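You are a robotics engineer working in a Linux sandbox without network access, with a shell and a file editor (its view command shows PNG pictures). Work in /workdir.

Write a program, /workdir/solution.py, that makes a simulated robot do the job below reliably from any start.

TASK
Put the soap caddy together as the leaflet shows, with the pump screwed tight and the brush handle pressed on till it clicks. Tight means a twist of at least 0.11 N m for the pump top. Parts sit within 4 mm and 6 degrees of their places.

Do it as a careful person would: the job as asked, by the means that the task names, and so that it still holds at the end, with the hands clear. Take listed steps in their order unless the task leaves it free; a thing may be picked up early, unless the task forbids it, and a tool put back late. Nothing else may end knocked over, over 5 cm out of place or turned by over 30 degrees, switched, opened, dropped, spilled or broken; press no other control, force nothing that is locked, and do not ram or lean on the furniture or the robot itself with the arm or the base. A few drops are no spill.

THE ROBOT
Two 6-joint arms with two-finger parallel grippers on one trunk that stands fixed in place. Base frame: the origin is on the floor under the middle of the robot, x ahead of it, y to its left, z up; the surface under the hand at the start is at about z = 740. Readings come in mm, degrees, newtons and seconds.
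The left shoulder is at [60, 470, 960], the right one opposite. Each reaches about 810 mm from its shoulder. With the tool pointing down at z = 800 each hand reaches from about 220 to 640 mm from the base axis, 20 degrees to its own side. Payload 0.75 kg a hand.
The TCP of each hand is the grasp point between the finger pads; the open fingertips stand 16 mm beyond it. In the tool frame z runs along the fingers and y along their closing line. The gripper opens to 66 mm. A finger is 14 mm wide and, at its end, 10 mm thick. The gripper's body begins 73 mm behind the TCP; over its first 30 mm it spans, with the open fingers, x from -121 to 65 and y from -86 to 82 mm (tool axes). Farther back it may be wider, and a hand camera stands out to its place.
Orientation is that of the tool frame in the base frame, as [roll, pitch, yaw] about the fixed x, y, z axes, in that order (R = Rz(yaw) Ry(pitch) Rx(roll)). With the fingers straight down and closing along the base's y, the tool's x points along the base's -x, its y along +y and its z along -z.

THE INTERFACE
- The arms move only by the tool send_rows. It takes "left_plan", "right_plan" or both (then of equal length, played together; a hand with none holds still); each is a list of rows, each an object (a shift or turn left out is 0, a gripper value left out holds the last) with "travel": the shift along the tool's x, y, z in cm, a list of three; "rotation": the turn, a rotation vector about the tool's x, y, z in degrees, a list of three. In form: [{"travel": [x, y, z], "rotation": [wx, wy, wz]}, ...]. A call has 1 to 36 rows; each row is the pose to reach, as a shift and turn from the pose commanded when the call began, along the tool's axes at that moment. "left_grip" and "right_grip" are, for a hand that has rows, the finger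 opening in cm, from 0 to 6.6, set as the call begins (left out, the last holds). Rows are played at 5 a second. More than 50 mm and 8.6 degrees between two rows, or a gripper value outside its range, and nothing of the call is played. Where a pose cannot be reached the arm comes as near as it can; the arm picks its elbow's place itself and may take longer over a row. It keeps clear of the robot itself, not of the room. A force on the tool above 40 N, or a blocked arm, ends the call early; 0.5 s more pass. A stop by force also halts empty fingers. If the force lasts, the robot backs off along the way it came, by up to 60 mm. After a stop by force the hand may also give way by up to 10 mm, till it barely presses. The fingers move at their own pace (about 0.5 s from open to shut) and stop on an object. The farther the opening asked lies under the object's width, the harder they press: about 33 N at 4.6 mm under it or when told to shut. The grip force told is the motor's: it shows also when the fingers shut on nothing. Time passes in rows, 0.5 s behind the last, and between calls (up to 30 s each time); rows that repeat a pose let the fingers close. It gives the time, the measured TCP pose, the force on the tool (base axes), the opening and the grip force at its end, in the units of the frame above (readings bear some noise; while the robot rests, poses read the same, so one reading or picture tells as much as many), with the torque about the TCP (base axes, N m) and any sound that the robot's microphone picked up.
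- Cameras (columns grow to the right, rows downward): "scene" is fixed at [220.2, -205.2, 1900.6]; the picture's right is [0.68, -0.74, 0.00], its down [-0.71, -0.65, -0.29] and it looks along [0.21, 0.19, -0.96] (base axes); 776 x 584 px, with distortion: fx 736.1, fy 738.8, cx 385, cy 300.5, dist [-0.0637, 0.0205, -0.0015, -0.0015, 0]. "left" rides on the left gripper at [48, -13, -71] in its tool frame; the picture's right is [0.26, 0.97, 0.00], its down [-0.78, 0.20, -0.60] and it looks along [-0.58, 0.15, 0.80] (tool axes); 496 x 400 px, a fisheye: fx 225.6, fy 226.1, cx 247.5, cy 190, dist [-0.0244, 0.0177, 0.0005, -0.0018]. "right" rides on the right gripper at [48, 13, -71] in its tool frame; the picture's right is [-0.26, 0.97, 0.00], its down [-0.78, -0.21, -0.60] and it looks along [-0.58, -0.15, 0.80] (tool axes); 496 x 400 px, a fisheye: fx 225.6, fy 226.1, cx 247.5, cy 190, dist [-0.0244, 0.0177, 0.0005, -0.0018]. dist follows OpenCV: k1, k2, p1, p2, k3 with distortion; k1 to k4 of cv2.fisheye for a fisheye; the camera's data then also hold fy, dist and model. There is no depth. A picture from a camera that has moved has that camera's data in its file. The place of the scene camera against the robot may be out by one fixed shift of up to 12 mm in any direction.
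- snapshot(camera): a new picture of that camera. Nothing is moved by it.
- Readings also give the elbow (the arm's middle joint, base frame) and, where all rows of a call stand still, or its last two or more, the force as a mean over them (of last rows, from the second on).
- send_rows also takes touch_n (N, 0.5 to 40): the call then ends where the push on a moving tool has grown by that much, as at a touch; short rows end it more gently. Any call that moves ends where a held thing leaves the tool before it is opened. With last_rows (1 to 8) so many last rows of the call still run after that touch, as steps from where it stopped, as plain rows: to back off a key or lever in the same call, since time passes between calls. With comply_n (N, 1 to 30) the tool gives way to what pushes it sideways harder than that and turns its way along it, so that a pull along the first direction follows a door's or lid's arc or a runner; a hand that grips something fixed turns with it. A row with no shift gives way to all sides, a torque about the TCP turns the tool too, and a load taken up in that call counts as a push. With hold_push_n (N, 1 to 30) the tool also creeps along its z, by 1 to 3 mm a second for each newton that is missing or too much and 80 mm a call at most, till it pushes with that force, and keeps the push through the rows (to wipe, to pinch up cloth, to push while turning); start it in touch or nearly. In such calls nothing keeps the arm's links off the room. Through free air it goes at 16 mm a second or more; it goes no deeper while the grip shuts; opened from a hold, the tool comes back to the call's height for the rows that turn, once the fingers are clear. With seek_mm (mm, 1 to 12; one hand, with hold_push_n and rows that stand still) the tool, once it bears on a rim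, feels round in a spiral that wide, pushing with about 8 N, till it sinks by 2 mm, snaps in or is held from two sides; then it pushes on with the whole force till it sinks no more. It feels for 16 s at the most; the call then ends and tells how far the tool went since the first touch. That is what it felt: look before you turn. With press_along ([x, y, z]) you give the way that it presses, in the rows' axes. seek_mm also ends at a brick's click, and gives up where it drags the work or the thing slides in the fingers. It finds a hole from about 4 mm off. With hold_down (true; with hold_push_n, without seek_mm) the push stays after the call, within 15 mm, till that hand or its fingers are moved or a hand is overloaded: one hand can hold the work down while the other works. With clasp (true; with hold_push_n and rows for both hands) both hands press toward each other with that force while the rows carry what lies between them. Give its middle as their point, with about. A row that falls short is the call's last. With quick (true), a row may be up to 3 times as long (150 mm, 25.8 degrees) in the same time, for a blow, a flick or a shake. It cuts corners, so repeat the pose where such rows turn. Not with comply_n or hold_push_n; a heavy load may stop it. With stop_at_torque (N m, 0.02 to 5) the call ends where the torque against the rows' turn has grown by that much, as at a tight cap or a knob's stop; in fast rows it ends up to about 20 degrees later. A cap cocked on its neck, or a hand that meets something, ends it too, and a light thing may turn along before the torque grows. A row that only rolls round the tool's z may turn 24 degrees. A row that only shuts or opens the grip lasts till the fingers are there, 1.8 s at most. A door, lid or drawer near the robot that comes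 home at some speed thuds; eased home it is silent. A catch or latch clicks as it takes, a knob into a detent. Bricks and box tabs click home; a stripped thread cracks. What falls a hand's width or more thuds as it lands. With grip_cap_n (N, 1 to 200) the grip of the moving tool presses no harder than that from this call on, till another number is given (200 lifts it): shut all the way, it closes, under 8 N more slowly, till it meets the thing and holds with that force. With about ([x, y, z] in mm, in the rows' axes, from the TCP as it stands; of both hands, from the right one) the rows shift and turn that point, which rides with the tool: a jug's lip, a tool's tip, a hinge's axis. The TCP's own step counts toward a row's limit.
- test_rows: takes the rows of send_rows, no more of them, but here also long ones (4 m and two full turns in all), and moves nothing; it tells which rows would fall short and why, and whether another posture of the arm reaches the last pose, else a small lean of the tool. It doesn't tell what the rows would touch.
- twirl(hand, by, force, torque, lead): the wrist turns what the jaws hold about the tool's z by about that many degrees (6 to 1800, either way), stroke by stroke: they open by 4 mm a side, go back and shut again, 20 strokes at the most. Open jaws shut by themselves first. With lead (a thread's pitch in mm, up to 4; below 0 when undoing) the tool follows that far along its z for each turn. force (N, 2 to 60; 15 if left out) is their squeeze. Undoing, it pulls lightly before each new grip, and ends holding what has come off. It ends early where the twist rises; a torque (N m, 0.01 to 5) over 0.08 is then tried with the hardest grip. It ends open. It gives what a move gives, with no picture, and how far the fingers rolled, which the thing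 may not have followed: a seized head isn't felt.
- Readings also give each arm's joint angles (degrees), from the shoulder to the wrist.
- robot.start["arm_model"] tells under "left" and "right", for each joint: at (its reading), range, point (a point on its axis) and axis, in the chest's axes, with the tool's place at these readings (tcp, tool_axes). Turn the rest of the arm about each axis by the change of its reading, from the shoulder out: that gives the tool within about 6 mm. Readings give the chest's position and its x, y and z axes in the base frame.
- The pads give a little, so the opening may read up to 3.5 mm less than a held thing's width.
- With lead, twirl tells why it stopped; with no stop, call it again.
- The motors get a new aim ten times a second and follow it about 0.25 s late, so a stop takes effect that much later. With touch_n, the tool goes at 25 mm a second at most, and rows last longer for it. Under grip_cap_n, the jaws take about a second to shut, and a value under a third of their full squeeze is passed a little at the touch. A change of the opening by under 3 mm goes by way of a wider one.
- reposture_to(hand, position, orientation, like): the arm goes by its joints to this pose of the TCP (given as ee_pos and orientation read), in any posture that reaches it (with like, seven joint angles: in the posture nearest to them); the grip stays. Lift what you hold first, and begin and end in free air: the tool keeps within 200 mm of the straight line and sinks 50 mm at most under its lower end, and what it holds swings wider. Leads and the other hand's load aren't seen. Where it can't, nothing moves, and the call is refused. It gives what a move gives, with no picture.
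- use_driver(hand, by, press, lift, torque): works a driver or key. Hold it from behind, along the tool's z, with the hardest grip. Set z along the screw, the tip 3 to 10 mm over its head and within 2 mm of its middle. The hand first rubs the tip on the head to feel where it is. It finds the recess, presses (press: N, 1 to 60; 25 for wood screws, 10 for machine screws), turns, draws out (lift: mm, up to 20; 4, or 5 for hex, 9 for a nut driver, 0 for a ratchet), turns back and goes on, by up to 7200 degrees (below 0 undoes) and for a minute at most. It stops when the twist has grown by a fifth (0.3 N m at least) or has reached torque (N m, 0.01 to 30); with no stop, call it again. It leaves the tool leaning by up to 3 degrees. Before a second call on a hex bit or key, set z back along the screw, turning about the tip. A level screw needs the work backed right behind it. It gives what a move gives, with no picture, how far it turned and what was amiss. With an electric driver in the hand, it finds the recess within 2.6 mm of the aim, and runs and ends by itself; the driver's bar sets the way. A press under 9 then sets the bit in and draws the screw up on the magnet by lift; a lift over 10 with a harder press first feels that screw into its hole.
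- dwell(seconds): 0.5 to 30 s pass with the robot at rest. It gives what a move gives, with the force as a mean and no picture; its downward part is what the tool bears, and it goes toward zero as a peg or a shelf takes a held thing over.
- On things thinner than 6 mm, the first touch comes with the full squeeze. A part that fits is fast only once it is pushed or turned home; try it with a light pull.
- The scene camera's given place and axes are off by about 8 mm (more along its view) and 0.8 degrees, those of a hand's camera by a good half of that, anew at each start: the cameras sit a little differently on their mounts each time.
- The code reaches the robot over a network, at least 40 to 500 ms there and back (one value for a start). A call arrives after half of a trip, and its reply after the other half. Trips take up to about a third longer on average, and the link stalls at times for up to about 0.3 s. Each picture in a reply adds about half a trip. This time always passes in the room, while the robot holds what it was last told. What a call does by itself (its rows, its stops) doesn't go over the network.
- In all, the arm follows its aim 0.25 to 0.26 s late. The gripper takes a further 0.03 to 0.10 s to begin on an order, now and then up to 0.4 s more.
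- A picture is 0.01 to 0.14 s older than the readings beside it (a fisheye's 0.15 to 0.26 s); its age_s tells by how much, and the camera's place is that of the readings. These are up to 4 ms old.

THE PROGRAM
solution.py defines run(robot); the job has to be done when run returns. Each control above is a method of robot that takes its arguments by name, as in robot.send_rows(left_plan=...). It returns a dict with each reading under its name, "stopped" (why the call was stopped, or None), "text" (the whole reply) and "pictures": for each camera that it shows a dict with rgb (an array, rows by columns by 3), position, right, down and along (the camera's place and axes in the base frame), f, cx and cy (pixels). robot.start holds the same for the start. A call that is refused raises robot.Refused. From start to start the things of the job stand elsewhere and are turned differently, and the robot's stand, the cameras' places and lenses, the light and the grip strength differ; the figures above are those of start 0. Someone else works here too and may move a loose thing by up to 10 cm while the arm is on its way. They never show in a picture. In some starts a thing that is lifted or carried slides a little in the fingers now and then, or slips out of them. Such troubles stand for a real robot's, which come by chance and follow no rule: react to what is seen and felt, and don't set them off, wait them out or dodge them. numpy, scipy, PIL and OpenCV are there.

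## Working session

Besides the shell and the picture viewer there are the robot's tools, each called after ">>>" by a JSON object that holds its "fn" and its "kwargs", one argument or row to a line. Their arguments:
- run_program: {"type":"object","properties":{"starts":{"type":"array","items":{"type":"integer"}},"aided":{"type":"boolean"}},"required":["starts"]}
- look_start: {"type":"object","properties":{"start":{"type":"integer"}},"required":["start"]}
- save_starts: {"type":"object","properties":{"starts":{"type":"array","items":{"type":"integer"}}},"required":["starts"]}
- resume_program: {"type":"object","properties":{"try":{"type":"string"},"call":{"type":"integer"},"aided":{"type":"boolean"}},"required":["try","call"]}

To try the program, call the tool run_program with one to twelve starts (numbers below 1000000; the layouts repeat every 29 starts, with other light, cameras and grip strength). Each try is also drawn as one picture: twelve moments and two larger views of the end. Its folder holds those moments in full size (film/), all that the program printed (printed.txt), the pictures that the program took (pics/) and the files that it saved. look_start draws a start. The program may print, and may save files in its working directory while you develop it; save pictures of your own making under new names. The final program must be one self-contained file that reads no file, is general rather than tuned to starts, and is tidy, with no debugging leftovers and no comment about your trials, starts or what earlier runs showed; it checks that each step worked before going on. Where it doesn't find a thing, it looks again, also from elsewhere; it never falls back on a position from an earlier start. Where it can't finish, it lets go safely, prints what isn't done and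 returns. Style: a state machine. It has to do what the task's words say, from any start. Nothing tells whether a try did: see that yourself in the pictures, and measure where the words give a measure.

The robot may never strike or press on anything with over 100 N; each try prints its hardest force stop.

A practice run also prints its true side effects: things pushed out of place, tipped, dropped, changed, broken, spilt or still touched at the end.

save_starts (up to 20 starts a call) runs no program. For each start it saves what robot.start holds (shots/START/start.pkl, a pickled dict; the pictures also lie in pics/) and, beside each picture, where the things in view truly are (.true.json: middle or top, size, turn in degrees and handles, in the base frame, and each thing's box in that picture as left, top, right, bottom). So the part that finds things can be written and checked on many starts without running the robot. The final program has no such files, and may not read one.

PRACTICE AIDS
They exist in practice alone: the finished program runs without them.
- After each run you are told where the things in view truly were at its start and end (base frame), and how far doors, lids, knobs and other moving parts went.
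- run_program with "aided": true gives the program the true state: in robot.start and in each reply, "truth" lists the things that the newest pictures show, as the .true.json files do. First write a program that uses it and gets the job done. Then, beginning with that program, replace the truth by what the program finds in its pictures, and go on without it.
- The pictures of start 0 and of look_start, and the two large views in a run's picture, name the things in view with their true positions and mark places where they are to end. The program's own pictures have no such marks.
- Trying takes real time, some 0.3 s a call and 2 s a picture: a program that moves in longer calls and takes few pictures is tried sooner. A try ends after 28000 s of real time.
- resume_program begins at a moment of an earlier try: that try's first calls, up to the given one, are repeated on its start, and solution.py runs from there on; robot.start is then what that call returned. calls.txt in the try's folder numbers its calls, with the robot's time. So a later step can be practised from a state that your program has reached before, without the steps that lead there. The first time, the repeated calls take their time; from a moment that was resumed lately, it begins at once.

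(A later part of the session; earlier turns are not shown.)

View /workdir/v/a.png

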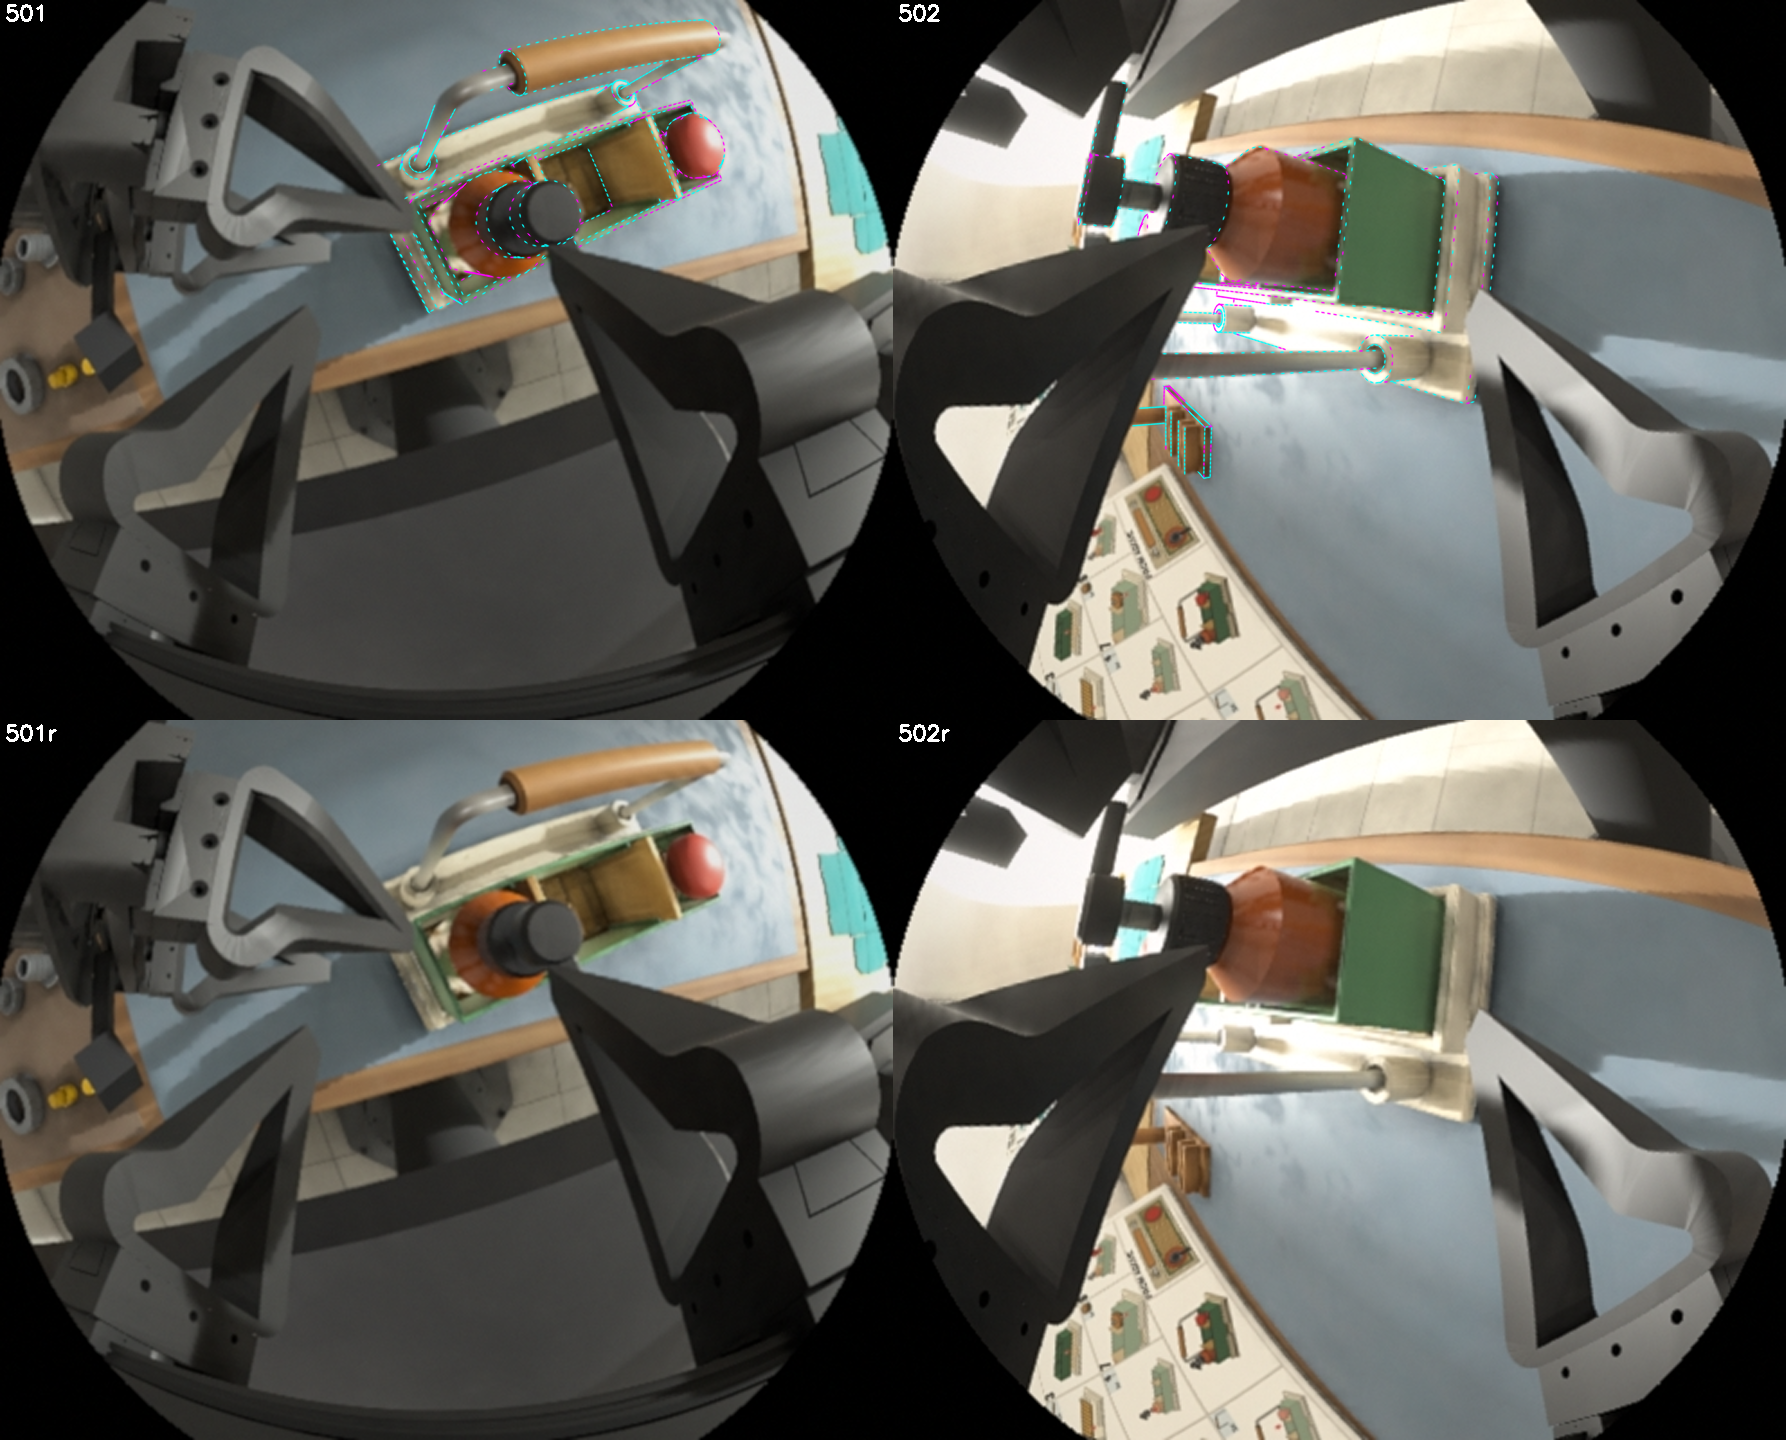

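```bash
cd /workdir; grep -v -E '^    arrive' runs/048_start1011/trace.txt | cut -c1-200 | sed -n 1,260p
```

```text
0 survey None t=0 real=0
3 calibrate None t=12 real=348
   look 5 left 2.7s frame 0.97/4 grid 0.99/1 pump 0.95/1
   look 7 left 4.3s grid 0.92/2 pump 0.90/2 stand 0.95/0 p1 0.99/1 frame 0.97/0
   look 9 left 6.1s grid 1.00/0 frame 1.00/1 stand 0.87/1 pump 0.99/1 bottle 0.99/4 p1 0.99/1
   look 13 right 4.0s stand 0.94/1 bottle 0.75/2 p2 0.93/0 p1 0.99/2
   look 15 right 4.6s stand 0.95/2 bottle 0.87/1 pump 0.86/3 p2 0.97/1 grid 0.99/2 p1 0.93/1
   look 17 right 4.1s bottle 0.85/1 stand 0.94/1 grid 0.97/0 frame 0.98/1 pump 0.85/2
18 choose None t=101 real=460
18 seek None t=101 real=460
   look 21 left 1.1s frame 0.96/0 grid 0.99/0 pump 0.98/1
   look 24 left 1.9s grid 0.96/1 pump 0.87/11 stand 0.89/7
   look 25 right 1.3s grid 0.97/1 pump 0.68/1
   adopt dish [0.8, 0.0, 0.53, 0.93, 0.49, 0.0, 0.92, 0.74] [ 2.1 -3.7  2.3 -1.   0.1 -0.3]
25 choose dish t=152 real=652
25 seek dish t=152 real=652
   look 33 right 2.1s stand 0.93/0 dish 0.72/1 p1 0.94/1 p2 0.91/0
   look 34 left 2.5s stand 0.98/1 dish 0.98/3 bottle 0.88/2 grid 0.99/2 pump 0.87/1 p1 0.94/0 p2 0.98/1
   adopt handle [0.97, 0.98, 0.83, 0.48, 0.98, 0.97] [ -0.4   0.9   1.2   0.6   0.4 -63.8]
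34 choose handle t=210 real=737
34 seek handle t=210 real=737
   look 40 left 3.0s dish 0.99/1 frame 0.97/3 grid 0.99/1 pump 0.97/2
   look 45 right 6.6s dish 0.87/1 grid 0.98/1 handle 0.98/2 bottle 0.87/1 pump 0.76/3
   look 46 left 5.1s dish 1.00/1 stand 1.00/1 bottle 0.75/4 p2 0.99/1
   adopt head [0.7, 0.72, 0.72, 0.71, 0.63, 0.72, 0.71, 0.69] False
   look 49 left 4.7s grid 0.89/1 dish 1.00/1 pump 0.92/1 stand 0.89/2 p1 0.99/1 frame 0.99/0
   look 51 left 6.4s dish 0.99/0 grid 1.00/0 frame 0.99/1 stand 0.86/0 pump 0.99/1 bottle 0.99/0 p1 1.00/1
   look 57 right 3.9s dish 0.85/2 stand 0.98/1 bottle 0.75/4 handle 1.00/1 p2 0.92/0 grid 1.00/1
   look 58 left 1.7s dish 0.99/1 bottle 0.91/2
   adopt head [0.85, 0.85, 0.74, 0.69, 0.66, 0.7, 0.84, 0.85] [0.3 2.6 2.1 0.1 0.6 8.2]
58 choose head t=348 real=1007
58 seek head t=348 real=1007
   look 64 left 1.6s dish 0.99/0 frame 0.97/2 grid 0.96/0 pump 0.96/1
   look 68 left 2.1s frame - dish 0.84/2 pump 0.74/8 grid 0.98/13
   look 69 right 3.2s dish 0.95/2 frame 0.96/2 grid 1.00/2 pump 0.89/4
   adopt rail [0.75, 0.0, 0.0, 0.0, 0.0, 0.35, 0.75, 0.75] [-2.9 -0.6  1.   0.1  1.   0.1]
69 choose rail t=436 real=1243
70 approach pump t=436 real=1282 left cost 3.5 z [ 0.9  0.2 -0.3] at [-10.7  -2.9  41. ] w 5 to None False
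   look 73 left 4.1s pump 0.96/3 grid 0.98/1 dish 0.96/3 bottle 0.95/2 stand 0.99/1
   look 75 left 4.4s pump 0.95/2 grid 0.94/1 dish 0.69/4 bottle 0.95/1
   look 77 left 1.0s pump 0.96/0 grid 0.96/1 bottle 0.90/1
77 grip pump t=486 real=1322
  width 3.4 of 5 [-0.2  0.9  3.  -0.4 -0.1  0.1]
80 lift pump t=493 real=1327
   look 82 left 0.4s pump 0.94/1 grid 0.97/1 dish 0.75/2
  slid [-4.  -1.4  0.8 -0.2  1.  -0.3] sunk 27.651713845133813 24.24896983807748
82 carry pump t=495 real=1331
83 insert pump t=499 real=1335
   look 84 left 1.6s pump 0.32/0 frame 0.99/1 rail 0.99/2 dish 0.90/2
   adopt pump [0.61] [0. 0. 0. 0. 0. 0.]
   adopt pump [0.61, 0.91, 0.87, 0.91, 0.89] [-18.3  -5.2  12.2 -11.6  40.5   0.1]
84 choose pump t=499 real=1346
84 carry pump t=499 real=1352
85 insert pump t=510 real=1361
   look 86 left 0.5s pump 0.96/0 grid 0.85/2 dish 0.87/2 bottle 0.95/1
88 press pump t=514 real=1367
89 release pump t=516 real=1370
93 check pump t=521 real=1397
   look 94 left 1.5s pump 0.95/6 dish 0.78/3 grid 0.95/1
  placed pump [ -26.1  243.9 -110.9   74.7   79.8   77.1]
94 choose pump t=521 real=1402
95 approach grid t=521 real=1409 left cost 1.2 z [ 0.  0. -1.] at [ 0.   0.  17.7] w 57.8 to dish False
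   look 97 left 1.2s grid 1.00/2 dish 0.85/2 pump 0.95/1 stand 0.89/0 p1 0.98/0 bottle 0.93/1 p2 0.90/0
   look 99 left 0.7s grid 1.00/1 dish 0.86/1 pump 0.93/3 stand 0.84/1 p1 0.91/0 bottle 0.95/1 p2 0.98/0
   look 101 left 1.4s grid 1.00/1 pump 0.87/0 stand 0.89/0 dish 0.67/0 p1 0.99/1 p2 0.98/0 bottle 0.91/2
101 grip grid t=534 real=1424
  width 56.7 of 57.8 [-1.7  0.9  0.5 -0.3 -0.4 -0.2]
105 lift grid t=542 real=1431
   look 107 left 0.8s grid 1.00/0 dish 0.95/8 pump 0.89/10 stand 0.82/3 p1 0.96/3 p2 0.99/1 bottle 0.92/1
  slid [ 1.7  0.2  0.6  0.4 -0.2  0. ] sunk 7.575121635902686 6.800000000000001
107 carry grid t=544 real=1435
108 watch grid t=548 real=1439
109 insert grid t=559 real=1455
   look 110 left 0.4s grid 0.97/0 dish 0.99/2 bottle 0.93/1
   look 111 right 1.0s dish 0.74/1 grid 0.98/2 bottle 0.85/7 stand 0.92/8 frame 0.96/2 handle 0.97/3
   look 111 right 1.2s dish 0.71/1 grid 0.98/1 bottle 0.86/9 stand 0.91/8 frame 0.97/3 handle 0.98/5
   look 110 left 0.4s grid 0.97/1 dish 0.99/2 bottle 0.92/1
   look 114 left 0.8s dish 1.00/1 grid 0.97/0 bottle 0.95/2
   look 115 right 1.4s dish 0.74/0 grid 0.97/1 bottle 0.88/3 stand 0.92/2 handle 0.98/1
   look 115 right 2.7s dish 0.74/0 grid 0.98/1 bottle 0.91/2 stand 0.92/2 handle 0.97/1
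   look 114 left 0.8s dish 1.00/4 grid 0.97/1 bottle 0.97/4
  hover [-1.1  0.1 21.4  0.2 -0.3  0.2] [0.3 0.1 0.2 0.3 0.1 0.1]
  settled [-0.3 -0.2 19.5  0.  -0.1  0.1]
  lowered 3.0 [ 1.1 -0.1  4.2  0.  -0.2 -0.2]
  lowered 0.0 [-0.  -0.5  0.  -0.2  0.1 -0.1]
118 press grid t=573 real=1483
   look 120 left 0.4s dish 1.00/0 grid 0.96/0 bottle 0.94/1 head 0.84/1
   look 121 right 0.6s dish 0.81/0 grid 0.85/1 bottle 0.89/3 stand 0.94/1 handle 0.97/0
   look 121 right 0.6s dish 0.80/0 grid 0.91/3 bottle 0.89/2 stand 0.94/1 handle 0.99/0
   look 120 left 0.4s dish 1.00/1 grid 0.95/4 bottle 0.94/1 head 0.86/1
  pressed [ 0.2 -0.7 -0.4 -0.3  0.2  0.1] [0.4, -0.8, 1.5] 0
121 release grid t=575 real=1490
125 check grid t=583 real=1499
   look 126 left 1.9s dish 1.00/1 grid 0.99/4 bottle 0.95/1 head 0.91/1 stand 0.98/4
   look 127 right 3.5s dish 0.81/1 grid 0.82/1 bottle 0.84/2 stand 0.95/1 frame 0.98/0 rail 0.97/0 handle 1.00/0
   look 127 right 2.5s dish 0.81/0 grid 0.87/1 bottle 0.88/1 stand 0.94/0 frame 0.97/0 rail 0.97/0 handle 0.99/0
   look 126 left 1.9s dish 1.00/1 grid 1.00/2 bottle 0.96/1 head 0.91/2 stand 0.98/5
  placed grid [-0.5 -0.8 -0.4 -0.2 -0.  -0.1]
127 choose grid t=583 real=1512
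128 approach frame t=583 real=1522 left cost 0.6 z [ 0.  0. -1.] at [ 0.   0.  46.5] w 57.8 to dish False
   look 131 left 0.3s frame 0.94/1 rail 0.95/2
   look 133 left 0.7s frame 0.96/2 rail 0.96/0
   look 135 left 1.0s frame 0.97/1 rail 0.95/0
135 grip frame t=605 real=1545
  width 57.5 of 57.8 [-0.3  1.1  0.5 -0.3 -0.   0.1]
140 lift frame t=616 real=1552
   look 142 left 0.6s frame 0.98/0 rail 0.98/0
  slid [-0.9 -0.2  0.4 -0.1 -0.1 -0. ] sunk 30.538979671168107 30.0
142 carry frame t=617 real=1557
143 watch frame t=625 real=1566
144 insert frame t=633 real=1576
   look 145 left 1.5s frame 0.97/2 dish 0.93/3 grid 0.72/3 pump 0.85/2 stand 0.96/16
   look 146 right 1.0s dish 0.80/1 frame 0.92/26 bottle 0.88/1 stand 0.91/7 handle 0.99/1 p1 0.83/0
   look 146 right 1.0s dish 0.77/1 frame 0.97/3 bottle 0.89/0 stand 0.93/3 handle 0.98/0
   look 145 left 1.9s frame 0.96/3 dish 0.94/4 grid 0.98/4 bottle 0.92/5 pump 0.91/1
   look 149 left 0.5s frame 0.97/0 dish 0.99/1 grid 0.95/6 bottle 0.91/2
   look 150 right 0.9s dish 0.78/2 frame 0.95/2 bottle 0.90/2 stand 0.94/0 handle 0.98/0
   look 150 right 0.7s dish 0.77/1 frame 0.95/1 bottle 0.90/2 stand 0.95/1 handle 0.98/0
   look 149 left 0.5s frame 0.98/1 dish 1.00/0 grid 0.98/2 bottle 0.93/3
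  hover [ 1.3 -0.7 14.6 -0.  -0.3  0.1] [0.3 0.3 0.3 0.2 0.1 0.2]
  settled [-0.1 -0.4 12.   0.1 -0.1 -0.2]
  lowered -4.0 [ 1.3  0.4  4.1  0.1 -0.4 -0.2]
In insert: the frame catches
155 recover frame t=654 real=1611
   look 158 left 1.2s frame 0.96/8 dish 0.99/2 grid 0.96/2 bottle 0.95/3
158 choose frame t=658 real=1619
158 carry frame t=658 real=1619
160 watch frame t=666 real=1627
161 insert frame t=674 real=1642
   look 162 left 0.7s frame 0.94/0 dish 0.99/0 grid 0.92/1 pump 0.95/1 bottle 0.93/0
   look 163 right 0.6s dish 0.78/1 frame 0.98/2 bottle 0.87/3 stand 0.93/1 handle 0.97/0
   look 163 right 0.7s dish 0.78/1 frame 0.98/1 bottle 0.88/2 stand 0.93/1 handle 0.98/0
   look 162 left 1.1s frame 0.97/2 dish 1.00/1 grid 0.95/1 pump 0.95/1 bottle 0.94/1
   look 166 left 1.4s frame 0.98/0  grid 0.98/1 bottle 0.94/1
   look 167 right 1.5s dish 0.78/4 frame 0.95/3 bottle 0.89/1 stand 0.95/1 handle 0.99/0
   look 167 right 1.3s dish 0.78/5 frame 0.95/2 bottle 0.91/1 stand 0.94/1 handle 0.99/0
   look 166 left 1.1s frame 0.98/1  grid 0.98/0 bottle 0.94/3
  hover [-0.5  0.3 12.8 -0.   0.2  0.3] [0.4 0.2 0.3 0.2 0.1 0.2]
  settled [-0.5  0.3 12.8 -0.   0.2  0.3]
  lowered -4.0 [ 0.2 -0.  -0.7  0.  -0.2 -0.3]
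168 press frame t=686 real=1668
   look 170 left 0.6s frame 0.97/0 dish - bottle 0.97/0
   look 171 right 1.2s dish 0.76/2 frame 0.89/1 bottle 0.90/3 stand 0.93/0 handle 0.96/0
   look 171 right 0.9s dish 0.76/1 frame 0.92/1 bottle 0.91/2 stand 0.93/0 handle 0.95/0
   look 170 left 0.3s frame 0.98/2 dish - bottle 0.95/1
  pressed [-0.   0.5 -0.9  0.1 -0.1 -0.3] [0.6, -1.6, 2.9] 0
171 release frame t=688 real=1678
175 check frame t=695 real=1685
   look 176 left 0.8s frame 0.96/1 dish 0.99/2 bottle 0.92/2 stand 0.95/4 pump 0.95/1 head 0.92/0
   look 177 right 0.6s dish 0.75/0 frame 0.95/1 bottle 0.84/3 stand 0.95/1 handle 0.97/0
   look 177 right 0.8s dish 0.74/0 frame 0.95/1 bottle 0.88/2 stand 0.94/0 handle 0.97/0
   look 176 left 0.8s frame 0.95/2 dish 0.99/3 bottle 0.92/2 stand 0.95/5 pump 0.95/1 head 0.92/0
  placed frame [-0.2  0.3 -0.5 -0.2  0.1 -0.3]
177 choose frame t=695 real=1691
178 approach partition 1 t=695 real=1698 right cost 2.9 z [ 0.   0.6 -0.8] at [ 0.  -5.5 68.5] w 5 to frame False
   look 181 right 0.5s p1 0.98/0 stand 0.96/1 pump 0.88/1 p2 0.99/1
   look 183 right 0.7s p1 0.92/0 stand 0.97/0 p2 0.97/0 pump 0.94/1
   look 185 right 1.6s p1 0.90/1 stand 0.95/1 p2 0.93/0 pump 0.93/1
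185 grip partition 1 t=718 real=1722
  width 4.2 of 5 [-3.3 -0.4  1.1 -0.3 -0.3  0.3]
189 lift partition 1 t=727 real=1728
   look 191 right 1.1s p1 0.97/2 stand 0.95/0 p2 0.95/1 pump 0.89/0
  slid [-0.5 -1.7 -0.2  0.2  0.4 -0.3] sunk 34.63483709307134 33.58361736443448
191 carry partition 1 t=729 real=1733
192 watch partition 1 t=734 real=1739
193 insert partition 1 t=745 real=1755
   look 194 right 2.7s frame 0.92/0 p1 0.95/0 stand 0.91/0 rail 0.94/1 bottle 0.98/3 pump 0.84/1 dish 0.98/1
   look 195 left 1.9s frame 0.94/2 p1 1.00/1 dish 0.98/6 rail 0.99/2
   look 198 right 0.9s frame 0.88/1 p1 0.98/0 rail 0.95/0 stand 0.91/0 dish 0.91/1 pump 0.86/1 bottle 0.95/0
   look 199 left 0.6s frame 0.98/1 p1 0.98/0 dish 0.98/1 rail 0.99/0
  hover [-0.7  0.7 66.5 -0.   0.1  0.1] [0.3 0.3 0.2 0.2 0.1 0.2]
  settled [ 1.6 -0.3 64.3 -0.   0.   0.1]
  lowered 46.0 [ 0.4  0.3 48.8 -0.2  0.2  0.2]
  lowered 34.5 [-0.1  0.9 37.5 -0.1  0.4 -0.1]
  lowered 23.0 [ 0.   0.5 24.9 -0.   0.2 -0.3]
  lowered 11.5 [-0.8  0.9 15.3 -0.   0.2  0.1]
  lowered 0.0 [-1.   0.8  3.1 -0.   0.1  0. ]
208 press partition 1 t=770 real=1796
   look 210 right 0.8s frame 0.97/1 p1 0.95/0 dish 0.85/3 rail 0.99/2 bottle 0.98/0 grid 1.00/6
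   look 211 left 0.5s frame 0.98/1 p1 0.94/1 dish 0.96/1 rail 0.99/0
  pressed [ 0.3 -0.4  0.4 -0.2 -0.3 -0.2] [1.3, 7.7, 3.2] 0
211 release partition 1 t=772 real=1802
215 check partition 1 t=779 real=1810
   look 216 right 2.0s frame 0.95/0 p1 0.97/0 dish 0.83/1 rail 0.93/2 stand 0.91/0 bottle 0.96/1 pump 0.88/1
   look 217 left 1.7s frame 0.97/0 p1 0.99/1 dish 0.97/1 rail 0.99/1
  placed partition 1 [ 0.6 -0.2  0.3  0.1  0.   0. ]
217 choose partition 1 t=779 real=1817
218 approach partition 2 t=779 real=1822 right cost 0.3 z [ 0.   0.2 -1. ] at [ 0.  -1.5 60.4] w 5 to frame False
   look 221 right 0.4s p2 0.94/1 stand 0.99/1 pump 0.90/0
   look 223 right 0.3s p2 0.92/2 stand 0.95/2 pump 0.82/1
   look 225 right 0.3s p2 0.98/1 stand 0.96/1 pump 0.85/0
225 grip partition 2 t=798 real=1839
  width 4.0 of 5 [-3.2 -0.5 -2.7 -0.1 -0.6  0.1]
229 lift partition 2 t=806 real=1845
   look 231 right 0.6s p2 0.91/1 stand 0.98/2
  slid [-0.5 -2.6 -2.7 -1.   0.5 -0.3] sunk 30.818329093681662 33.50339529270773
231 carry partition 2 t=808 real=1849
232 watch partition 2 t=813 real=1854
233 insert partition 2 t=824 real=1869
   look 234 right 0.9s frame 0.95/1 p2 0.81/2 dish 0.99/1 bottle 0.89/0 rail 0.97/3 head 0.98/1 p1 0.96/0
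   look 235 left 0.8s frame 0.95/1 p2 0.49/1 dish 0.96/2 stand 0.94/1 bottle 0.97/1 p1 0.98/2
   look 235 left 0.8s frame 0.95/1 p2 0.94/4 dish 0.96/1 stand 0.95/1 p1 0.98/1 bottle 0.97/1
   look 234 right 0.9s frame 0.95/3 p2 0.95/4 dish 0.99/1 bottle 0.88/0 rail 0.97/3 head 0.97/1 p1 0.98/0
235 choose partition 2 t=824 real=1875
235 carry partition 2 t=824 real=1875
237 watch partition 2 t=837 real=1887
238 insert partition 2 t=849 real=1903
   look 239 right 0.9s frame 0.96/1 p2 0.92/0 dish 0.99/3 rail 0.99/0 bottle 0.83/1 head 0.95/0 p1 0.97/0
   look 240 left 0.8s frame 0.94/1 p2 0.90/2 dish 0.97/2 stand 0.94/1 p1 1.00/0 bottle 0.98/1
   look 243 right 0.9s frame 0.91/0 p2 0.92/0 dish 0.98/1 bottle 0.89/2 head 0.94/0 p1 0.96/1 rail 0.97/1
   look 244 left 0.8s frame 0.99/0 p2 1.00/1 dish 0.96/1 stand 0.94/0 p1 0.99/0 bottle 0.98/1
  hover [-0.1  0.1 64.7 -0.3 -0.1  0.1] [0.2 0.3 0.2 0.2 0.1 0.2]
  settled [-0.8  0.3 62.  -0.1  0.1 -0.1]
  lowered 46.0 [-3.4  1.3 58.7  0.8  0.5  0.3]
In insert: the partition 2 catches
249 recover partition 2 t=868 real=1931
   look 252 right 1.0s p2 0.94/0 frame 0.95/0 dish 0.98/3 rail 0.98/0 bottle 0.91/0 head 0.96/1 p1 0.96/1
252 choose partition 2 t=872 real=1939
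252 carry partition 2 t=872 real=1939
254 watch partition 2 t=882 real=1951
255 insert partition 2 t=894 real=1967
   look 256 right 0.8s frame 0.97/1 p2 0.95/0 dish 0.98/1 rail 0.99/0 bottle 0.84/0 head 0.96/0 p1 0.95/1
   look 257 left 0.8s frame 0.96/1 p2 0.88/1 dish 0.96/2 stand 0.94/0 p1 0.99/2 bottle 0.98/0
   look 260 right 1.9s frame 0.94/0 p2 0.95/0 dish 0.97/0 bottle 0.87/2 head 0.95/0 rail 0.98/1 p1 0.97/0
   look 261 left 0.8s frame 0.97/1 p2 1.00/2 dish 0.97/1 stand 0.95/1 bottle 0.98/1 p1 0.98/1
  hover [-0.5 -0.2 65.4  0.1  0.   0.2] [0.2 0.3 0.2 0.2 0.1 0.2]
  settled [ 0.  -1.5 63.1 -0.1 -0.1  0. ]
  lowered 46.0 [-0.  -0.2 47.7  0.2  0.4  0.1]
  lowered 34.5 [ 0.4 -0.2 35.6 -0.   0.1 -0.1]
  lowered 23.0 [-0.1  0.3 25.9 -0.   0.1  0. ]
  lowered 11.5 [-0.6  0.4 14.9  0.1  0.2  0.1]
  lowered 0.0 [ 0.  -0.3  2.4  0.1  0.1  0.1]
270 press partition 2 t=919 real=2006
   look 272 right 1.4s frame 0.95/1 p2 0.93/0 dish 0.95/0 p1 0.94/0 head 0.84/0 grid 0.99/5 bottle 0.81/1
   look 273 left 1.0s frame 0.98/0 p2 0.91/0 dish 0.96/1 stand 0.93/0 bottle 0.96/1 p1 0.97/1
  pressed [ 0.1 -0.1  2.7  0.6  0.2  0. ] [-0.1, -0.3, 0.7] 0
273 release partition 2 t=921 real=2013
277 check partition 2 t=928 real=2020
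   look 278 right 1.2s frame 0.95/3 p2 0.98/2 dish 0.98/1 head 0.95/4 rail 0.98/3 p1 0.95/1 bottle 0.92/2
   look 279 left 1.6s frame 0.97/1 p2 0.94/6 dish 0.96/1 stand 0.96/0 bottle 0.98/1 p1 0.99/1
  placed partition 2 [ 0.9 -0.3  0.3  0.   0.2  0.7]
279 choose partition 2 t=928 real=2026
   review stand 0.27
280 approach bottle t=928 real=2033 right cost 1.3 z [ 0.1  0.5 -0.9] at [-1.1 -4.1 80.4] w 48.6 to frame False
   look 283 right 0.8s bottle 0.80/0 stand 0.97/1 dish 0.92/1 frame 0.91/2 pump 0.95/3 head 0.97/10
   look 285 right 1.5s bottle 0.80/0 stand 0.97/0 dish 0.92/3 head 0.95/2 pump 0.94/1 handle 0.99/1
   look 287 right 1.5s bottle 0.77/0 stand 0.97/0 dish 0.91/0 head 0.97/1 handle 1.00/1
287 grip bottle t=954 real=2056
  width 47.7 of 48.6 [-0.7 -0.4  0.3  0.1 -0.2 -0.2]
291 lift bottle t=963 real=2063
   look 293 right 1.0s bottle 0.80/3 stand 0.96/0 dish 0.88/0 head 0.94/0
  slid [ 2.   3.  -0.1  1.7 -1.4 -0.1] sunk 24.857512846740903 25.675110683387814
293 carry bottle t=965 real=2068
294 watch bottle t=971 real=2077
295 insert bottle t=983 real=2101
   look 296 right 2.2s bottle 0.86/1 frame 0.94/1 pump 0.96/1 dish 0.94/2 p1 0.92/0
   look 297 left 1.4s frame 0.97/2 bottle 0.74/2 dish 0.99/2 rail 0.99/1 p2 1.00/0
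   look 297 left 1.5s frame 0.97/2 bottle 0.98/2 dish 0.99/3 rail 0.99/1 p2 1.00/0
   look 296 right 1.2s bottle 0.84/4 frame 0.96/10 dish 0.95/4 pump 0.95/1
   look 300 right 1.1s bottle 0.83/1 frame 0.92/1 pump 0.98/1 p1 0.98/1 dish 0.96/2
```

```bash
cd /workdir; for r in runs/04[678]_*; do echo -n "$r: "; grep -h -E '^In |^The .* has|Giving' $r/printed.txt | sed -e 's/In insert: the //; s/ catches/!/' | tr '\n' ';' | cut -c1-300; echo; done; cat t28.py; cat devlib.py
```

```text
runs/046_start195: The handle has moved.;

runs/046_start196: frame!;

runs/046_start203: frame!;frame!;The head has moved.;

runs/046_start206: The stand has moved.;

runs/046_start208: frame!;

runs/046_start209: 
runs/046_start210: 
runs/046_start211: partition 1!;

runs/046_start212: 
runs/046_start213: pump has slid in the fingers;

runs/047_start1000: frame!;frame!;

runs/047_start1001: partition 1!;In approach: the head isn't where it should be;In carry: the left arm stopped: stopped in row 9 (left hand): the held thing left the tool; the commanded pose is now the measured one;

runs/047_start1002: 
runs/047_start1003: The frame has moved.;In lift: the frame has left the fingers;In recover: the left arm stopped: stopped in row 1 (left hand): the held thing left the tool; the commanded pose is now the measured one;frame!;frame!;frame!;partition 1!;In lift: the right arm stopped: stopped in row 6 (right hand): the h

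runs/047_start1004: The frame has moved.;

runs/047_start1005: 
runs/047_start1006: frame!;

runs/047_start1007: 
runs/047_start1008: frame!;frame!;pump has slid in the fingers;

runs/047_start1009: frame!;

runs/048_start1010: 
runs/048_start1011: frame!;partition 2!;pump!;

runs/048_start1012: 
runs/048_start1013: In approach: the frame isn't where it should be;partition 1!;

runs/048_start1014: pump has slid in the fingers;

runs/048_start1016: pump has slid in the fingers;

runs/048_start1017: In carry: the left arm stopped: stopped in row 10 (left hand): the held thing left the tool; the commanded pose is now the measured one;

runs/048_start1019: In inspect: the bottle isn't where it should be;In seek: the right arm stopped: stopped in row 31 (right hand): the force on the tool passed its limit at 42 N (the readings are from after the stop); the comma;

runs/048_start1026: 
runs/048_start1027: The frame has slid to the fingertips.;

from dv import *
R=sys.argv[1]; a,b=int(sys.argv[2]),int(sys.argv[3]); nm=sys.argv[4]; h=sys.argv[5]
L=load(R)['log']
for e in L:
    if a<=e['n']<=b:
        r=e['r']; T=[t for t in (r or {}).get('truth',[]) if NAME.get(t['name'])==nm and 'centre' in t]
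        print(e['n'],e['name'],e['k'].get('camera',''),r.get('time_s'),r.get(h+'_ee_pos'),r.get(h+'_orientation'),r.get(h+'_gripper_width'),r.get(h+'_wrist_force'),[(v['centre'],v.get('yaw'),v.get('tilt')) for v in T],r.get('heard') or '')

# ======== development harness
import pickle as _pickle, time as _time, os as _os, io as _io, json as _json, traceback as _tb
np.set_printoptions(precision=1,suppress=True,linewidth=200)
_NAME={'bamboo grid':'grid','brush handle':'handle','brush head':'head','caddy frame':'frame','cloth rail':'rail','drip dish':'dish','parts stand':'stand','pump top':'pump','soap bottle':'bottle','bamboo partition':'partition'}
class _P(_pickle.Pickler):
    def persistent_id(s,o):
        if isinstance(o,type) and globals().get(o.__name__) is o and o.__name__!='Rotation': return o.__name__
        if isinstance(o,Recorder): return '_robot'
        if isinstance(o,View): return 'view:'+_keep(o)
class _U(_pickle.Unpickler):
    def persistent_load(s,n):
        if n.startswith('view:'): v=View.__new__(View); v.__dict__=_undump(open(n[5:],'rb').read()); return v
        return globals().get(n)
def _keep(v):
    if not hasattr(v,'file'): v.file=_os.path.abspath('first_view.pkl'); open(v.file,'wb').write(_dump(v.__dict__))
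    return v.file
def _dump(o): f=_io.BytesIO(); _P(f).dump(o); return f.getvalue()
def _undump(b): return _U(_io.BytesIO(b)).load()
def _light(r):
    r=dict(r); r['pictures']={c:{k:v for k,v in p.items() if k!='rgb'} for c,p in r.get('pictures',{}).items()}; return r
class Recorder:
    def __init__(s,robot):
        s._r=robot; s.start=robot.start; s.Refused=robot.Refused; s.log=[]; s.n=0; s.truth={}; s.spent={}
    def __getattr__(s,name):
        f=getattr(s._r,name)
        def g(**k):
            s.n+=1
            t=_time.time()
            try: r=f(**k); s.spent[name]=s.spent.get(name,0)+_time.time()-t
            except s.Refused as e:
                s.log.append(dict(n=s.n,name=name,k=k,r=None,err=str(e))); raise
            s.log.append(dict(n=s.n,name=name,k=k,r=_light(r)))
            if name=='snapshot': s.rgb=r['pictures'][k['camera']]['rgb']
            return r
        return g
def _hook(job):
    look=World.look; W=job.world
    def l(self,view,first=()):
        before=_dump(self); t=_time.time(); seen=look(self,view,first); e=next(e for e in _robot.log[::-1] if e['name']=='snapshot' and e['k']['camera']==view.camera)
        e.update(before=before,after=_dump(self),first=first,notes=self.notes)
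        _say(f'   look {e["n"]} {view.camera} {_time.time()-t:.1f}s '+' '.join(n.replace('partition ','p') for n in self.notes)); return seen
    World.look=l
def _say(*a):
    with open('trace.txt','a') as f: __builtins_print(*a,file=f)
import builtins as _b
__builtins_print=_b.print
def print(*a):
    _say(*a)
    if not str(a[0]).startswith(' '): __builtins_print(*a)
def run(robot):
    global _robot
    _robot=Recorder(robot); cfg=_json.load(open('/workdir/dev.json')); t0=_time.time(); _os.makedirs('ck',exist_ok=True)
    if cfg.get('resume'):
        job,state,_robot.n=_undump(open(cfg['resume'],'rb').read()); state=cfg.get('state') or state; job.rig.take(robot.start); job.planner.home={h:job.planner.parking(h) for h in HANDS}; job.world.lost=cfg.get('lost',job.world.lost)
    else: job,state=Job(_robot),cfg.get('state','survey')
    job.todo=cfg.get('todo',job.todo)
    if cfg.get('only'):
        stock=Job.take_stock
        def only(self): stock(self); self.todo=[n for n in self.todo if n in cfg['only']]
        Job.take_stock=only
    _hook(job)
    def wrap(name):
        f=getattr(Job,name)
        def g(self):
            self.rig.reading=_light(self.rig.reading); self.planner.note=self.world.last=None
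            open(f'ck/{_robot.n:03d}_{name}.pkl','wb').write(_dump((self,name,_robot.n)))
            _say(f'{_robot.n} {name} {self.name} t={self.rig.reading["time_s"]:.0f} real={_time.time()-t0:.0f}'+(f' {self.leg.hand} cost {self.leg.cost:.1f} z {self.leg.grip.tool[:3,2]} at {self.leg.grip.tool[:3,3]} w {self.leg.grip.width} to {self.leg.place.holder} {bool(self.leg.then)}' if name=='approach' else ''))
            if [name,self.todo[0] if self.todo else None]==cfg.get('until'): return None
            return f(self)
        g.__name__=name; setattr(Job,name,g)
    for n in STATES: wrap(n)
    try: job.run(globals()[state](job) if state.startswith('exp') else getattr(job,state))
    except Exception: __builtins_print(_tb.format_exc()[-300:]); _say(_tb.format_exc())
    finally: job.rig.reading=_light(job.rig.reading); job.planner.note=job.world.last=None; open(f'ck/{_robot.n:03d}_zend.pkl','wb').write(_dump((job,'choose',_robot.n))); _pickle.dump(dict(start=_light(robot.start),log=_robot.log),open('log.pkl','wb')); __builtins_print('calls',_robot.n,'real',round(_time.time()-t0),{k:round(v) for k,v in _robot.spent.items()},_time.strftime('%X'),'MB',__import__('resource').getrusage(0).ru_maxrss//1024,'cpu',round(_time.process_time()))
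STATES=[n for n,f in vars(Job).items() if callable(f) and f.__code__.co_argcount==1 and f.__code__.co_firstlineno>=Job.survey.__code__.co_firstlineno and n not in('first_roll','askew')]
```

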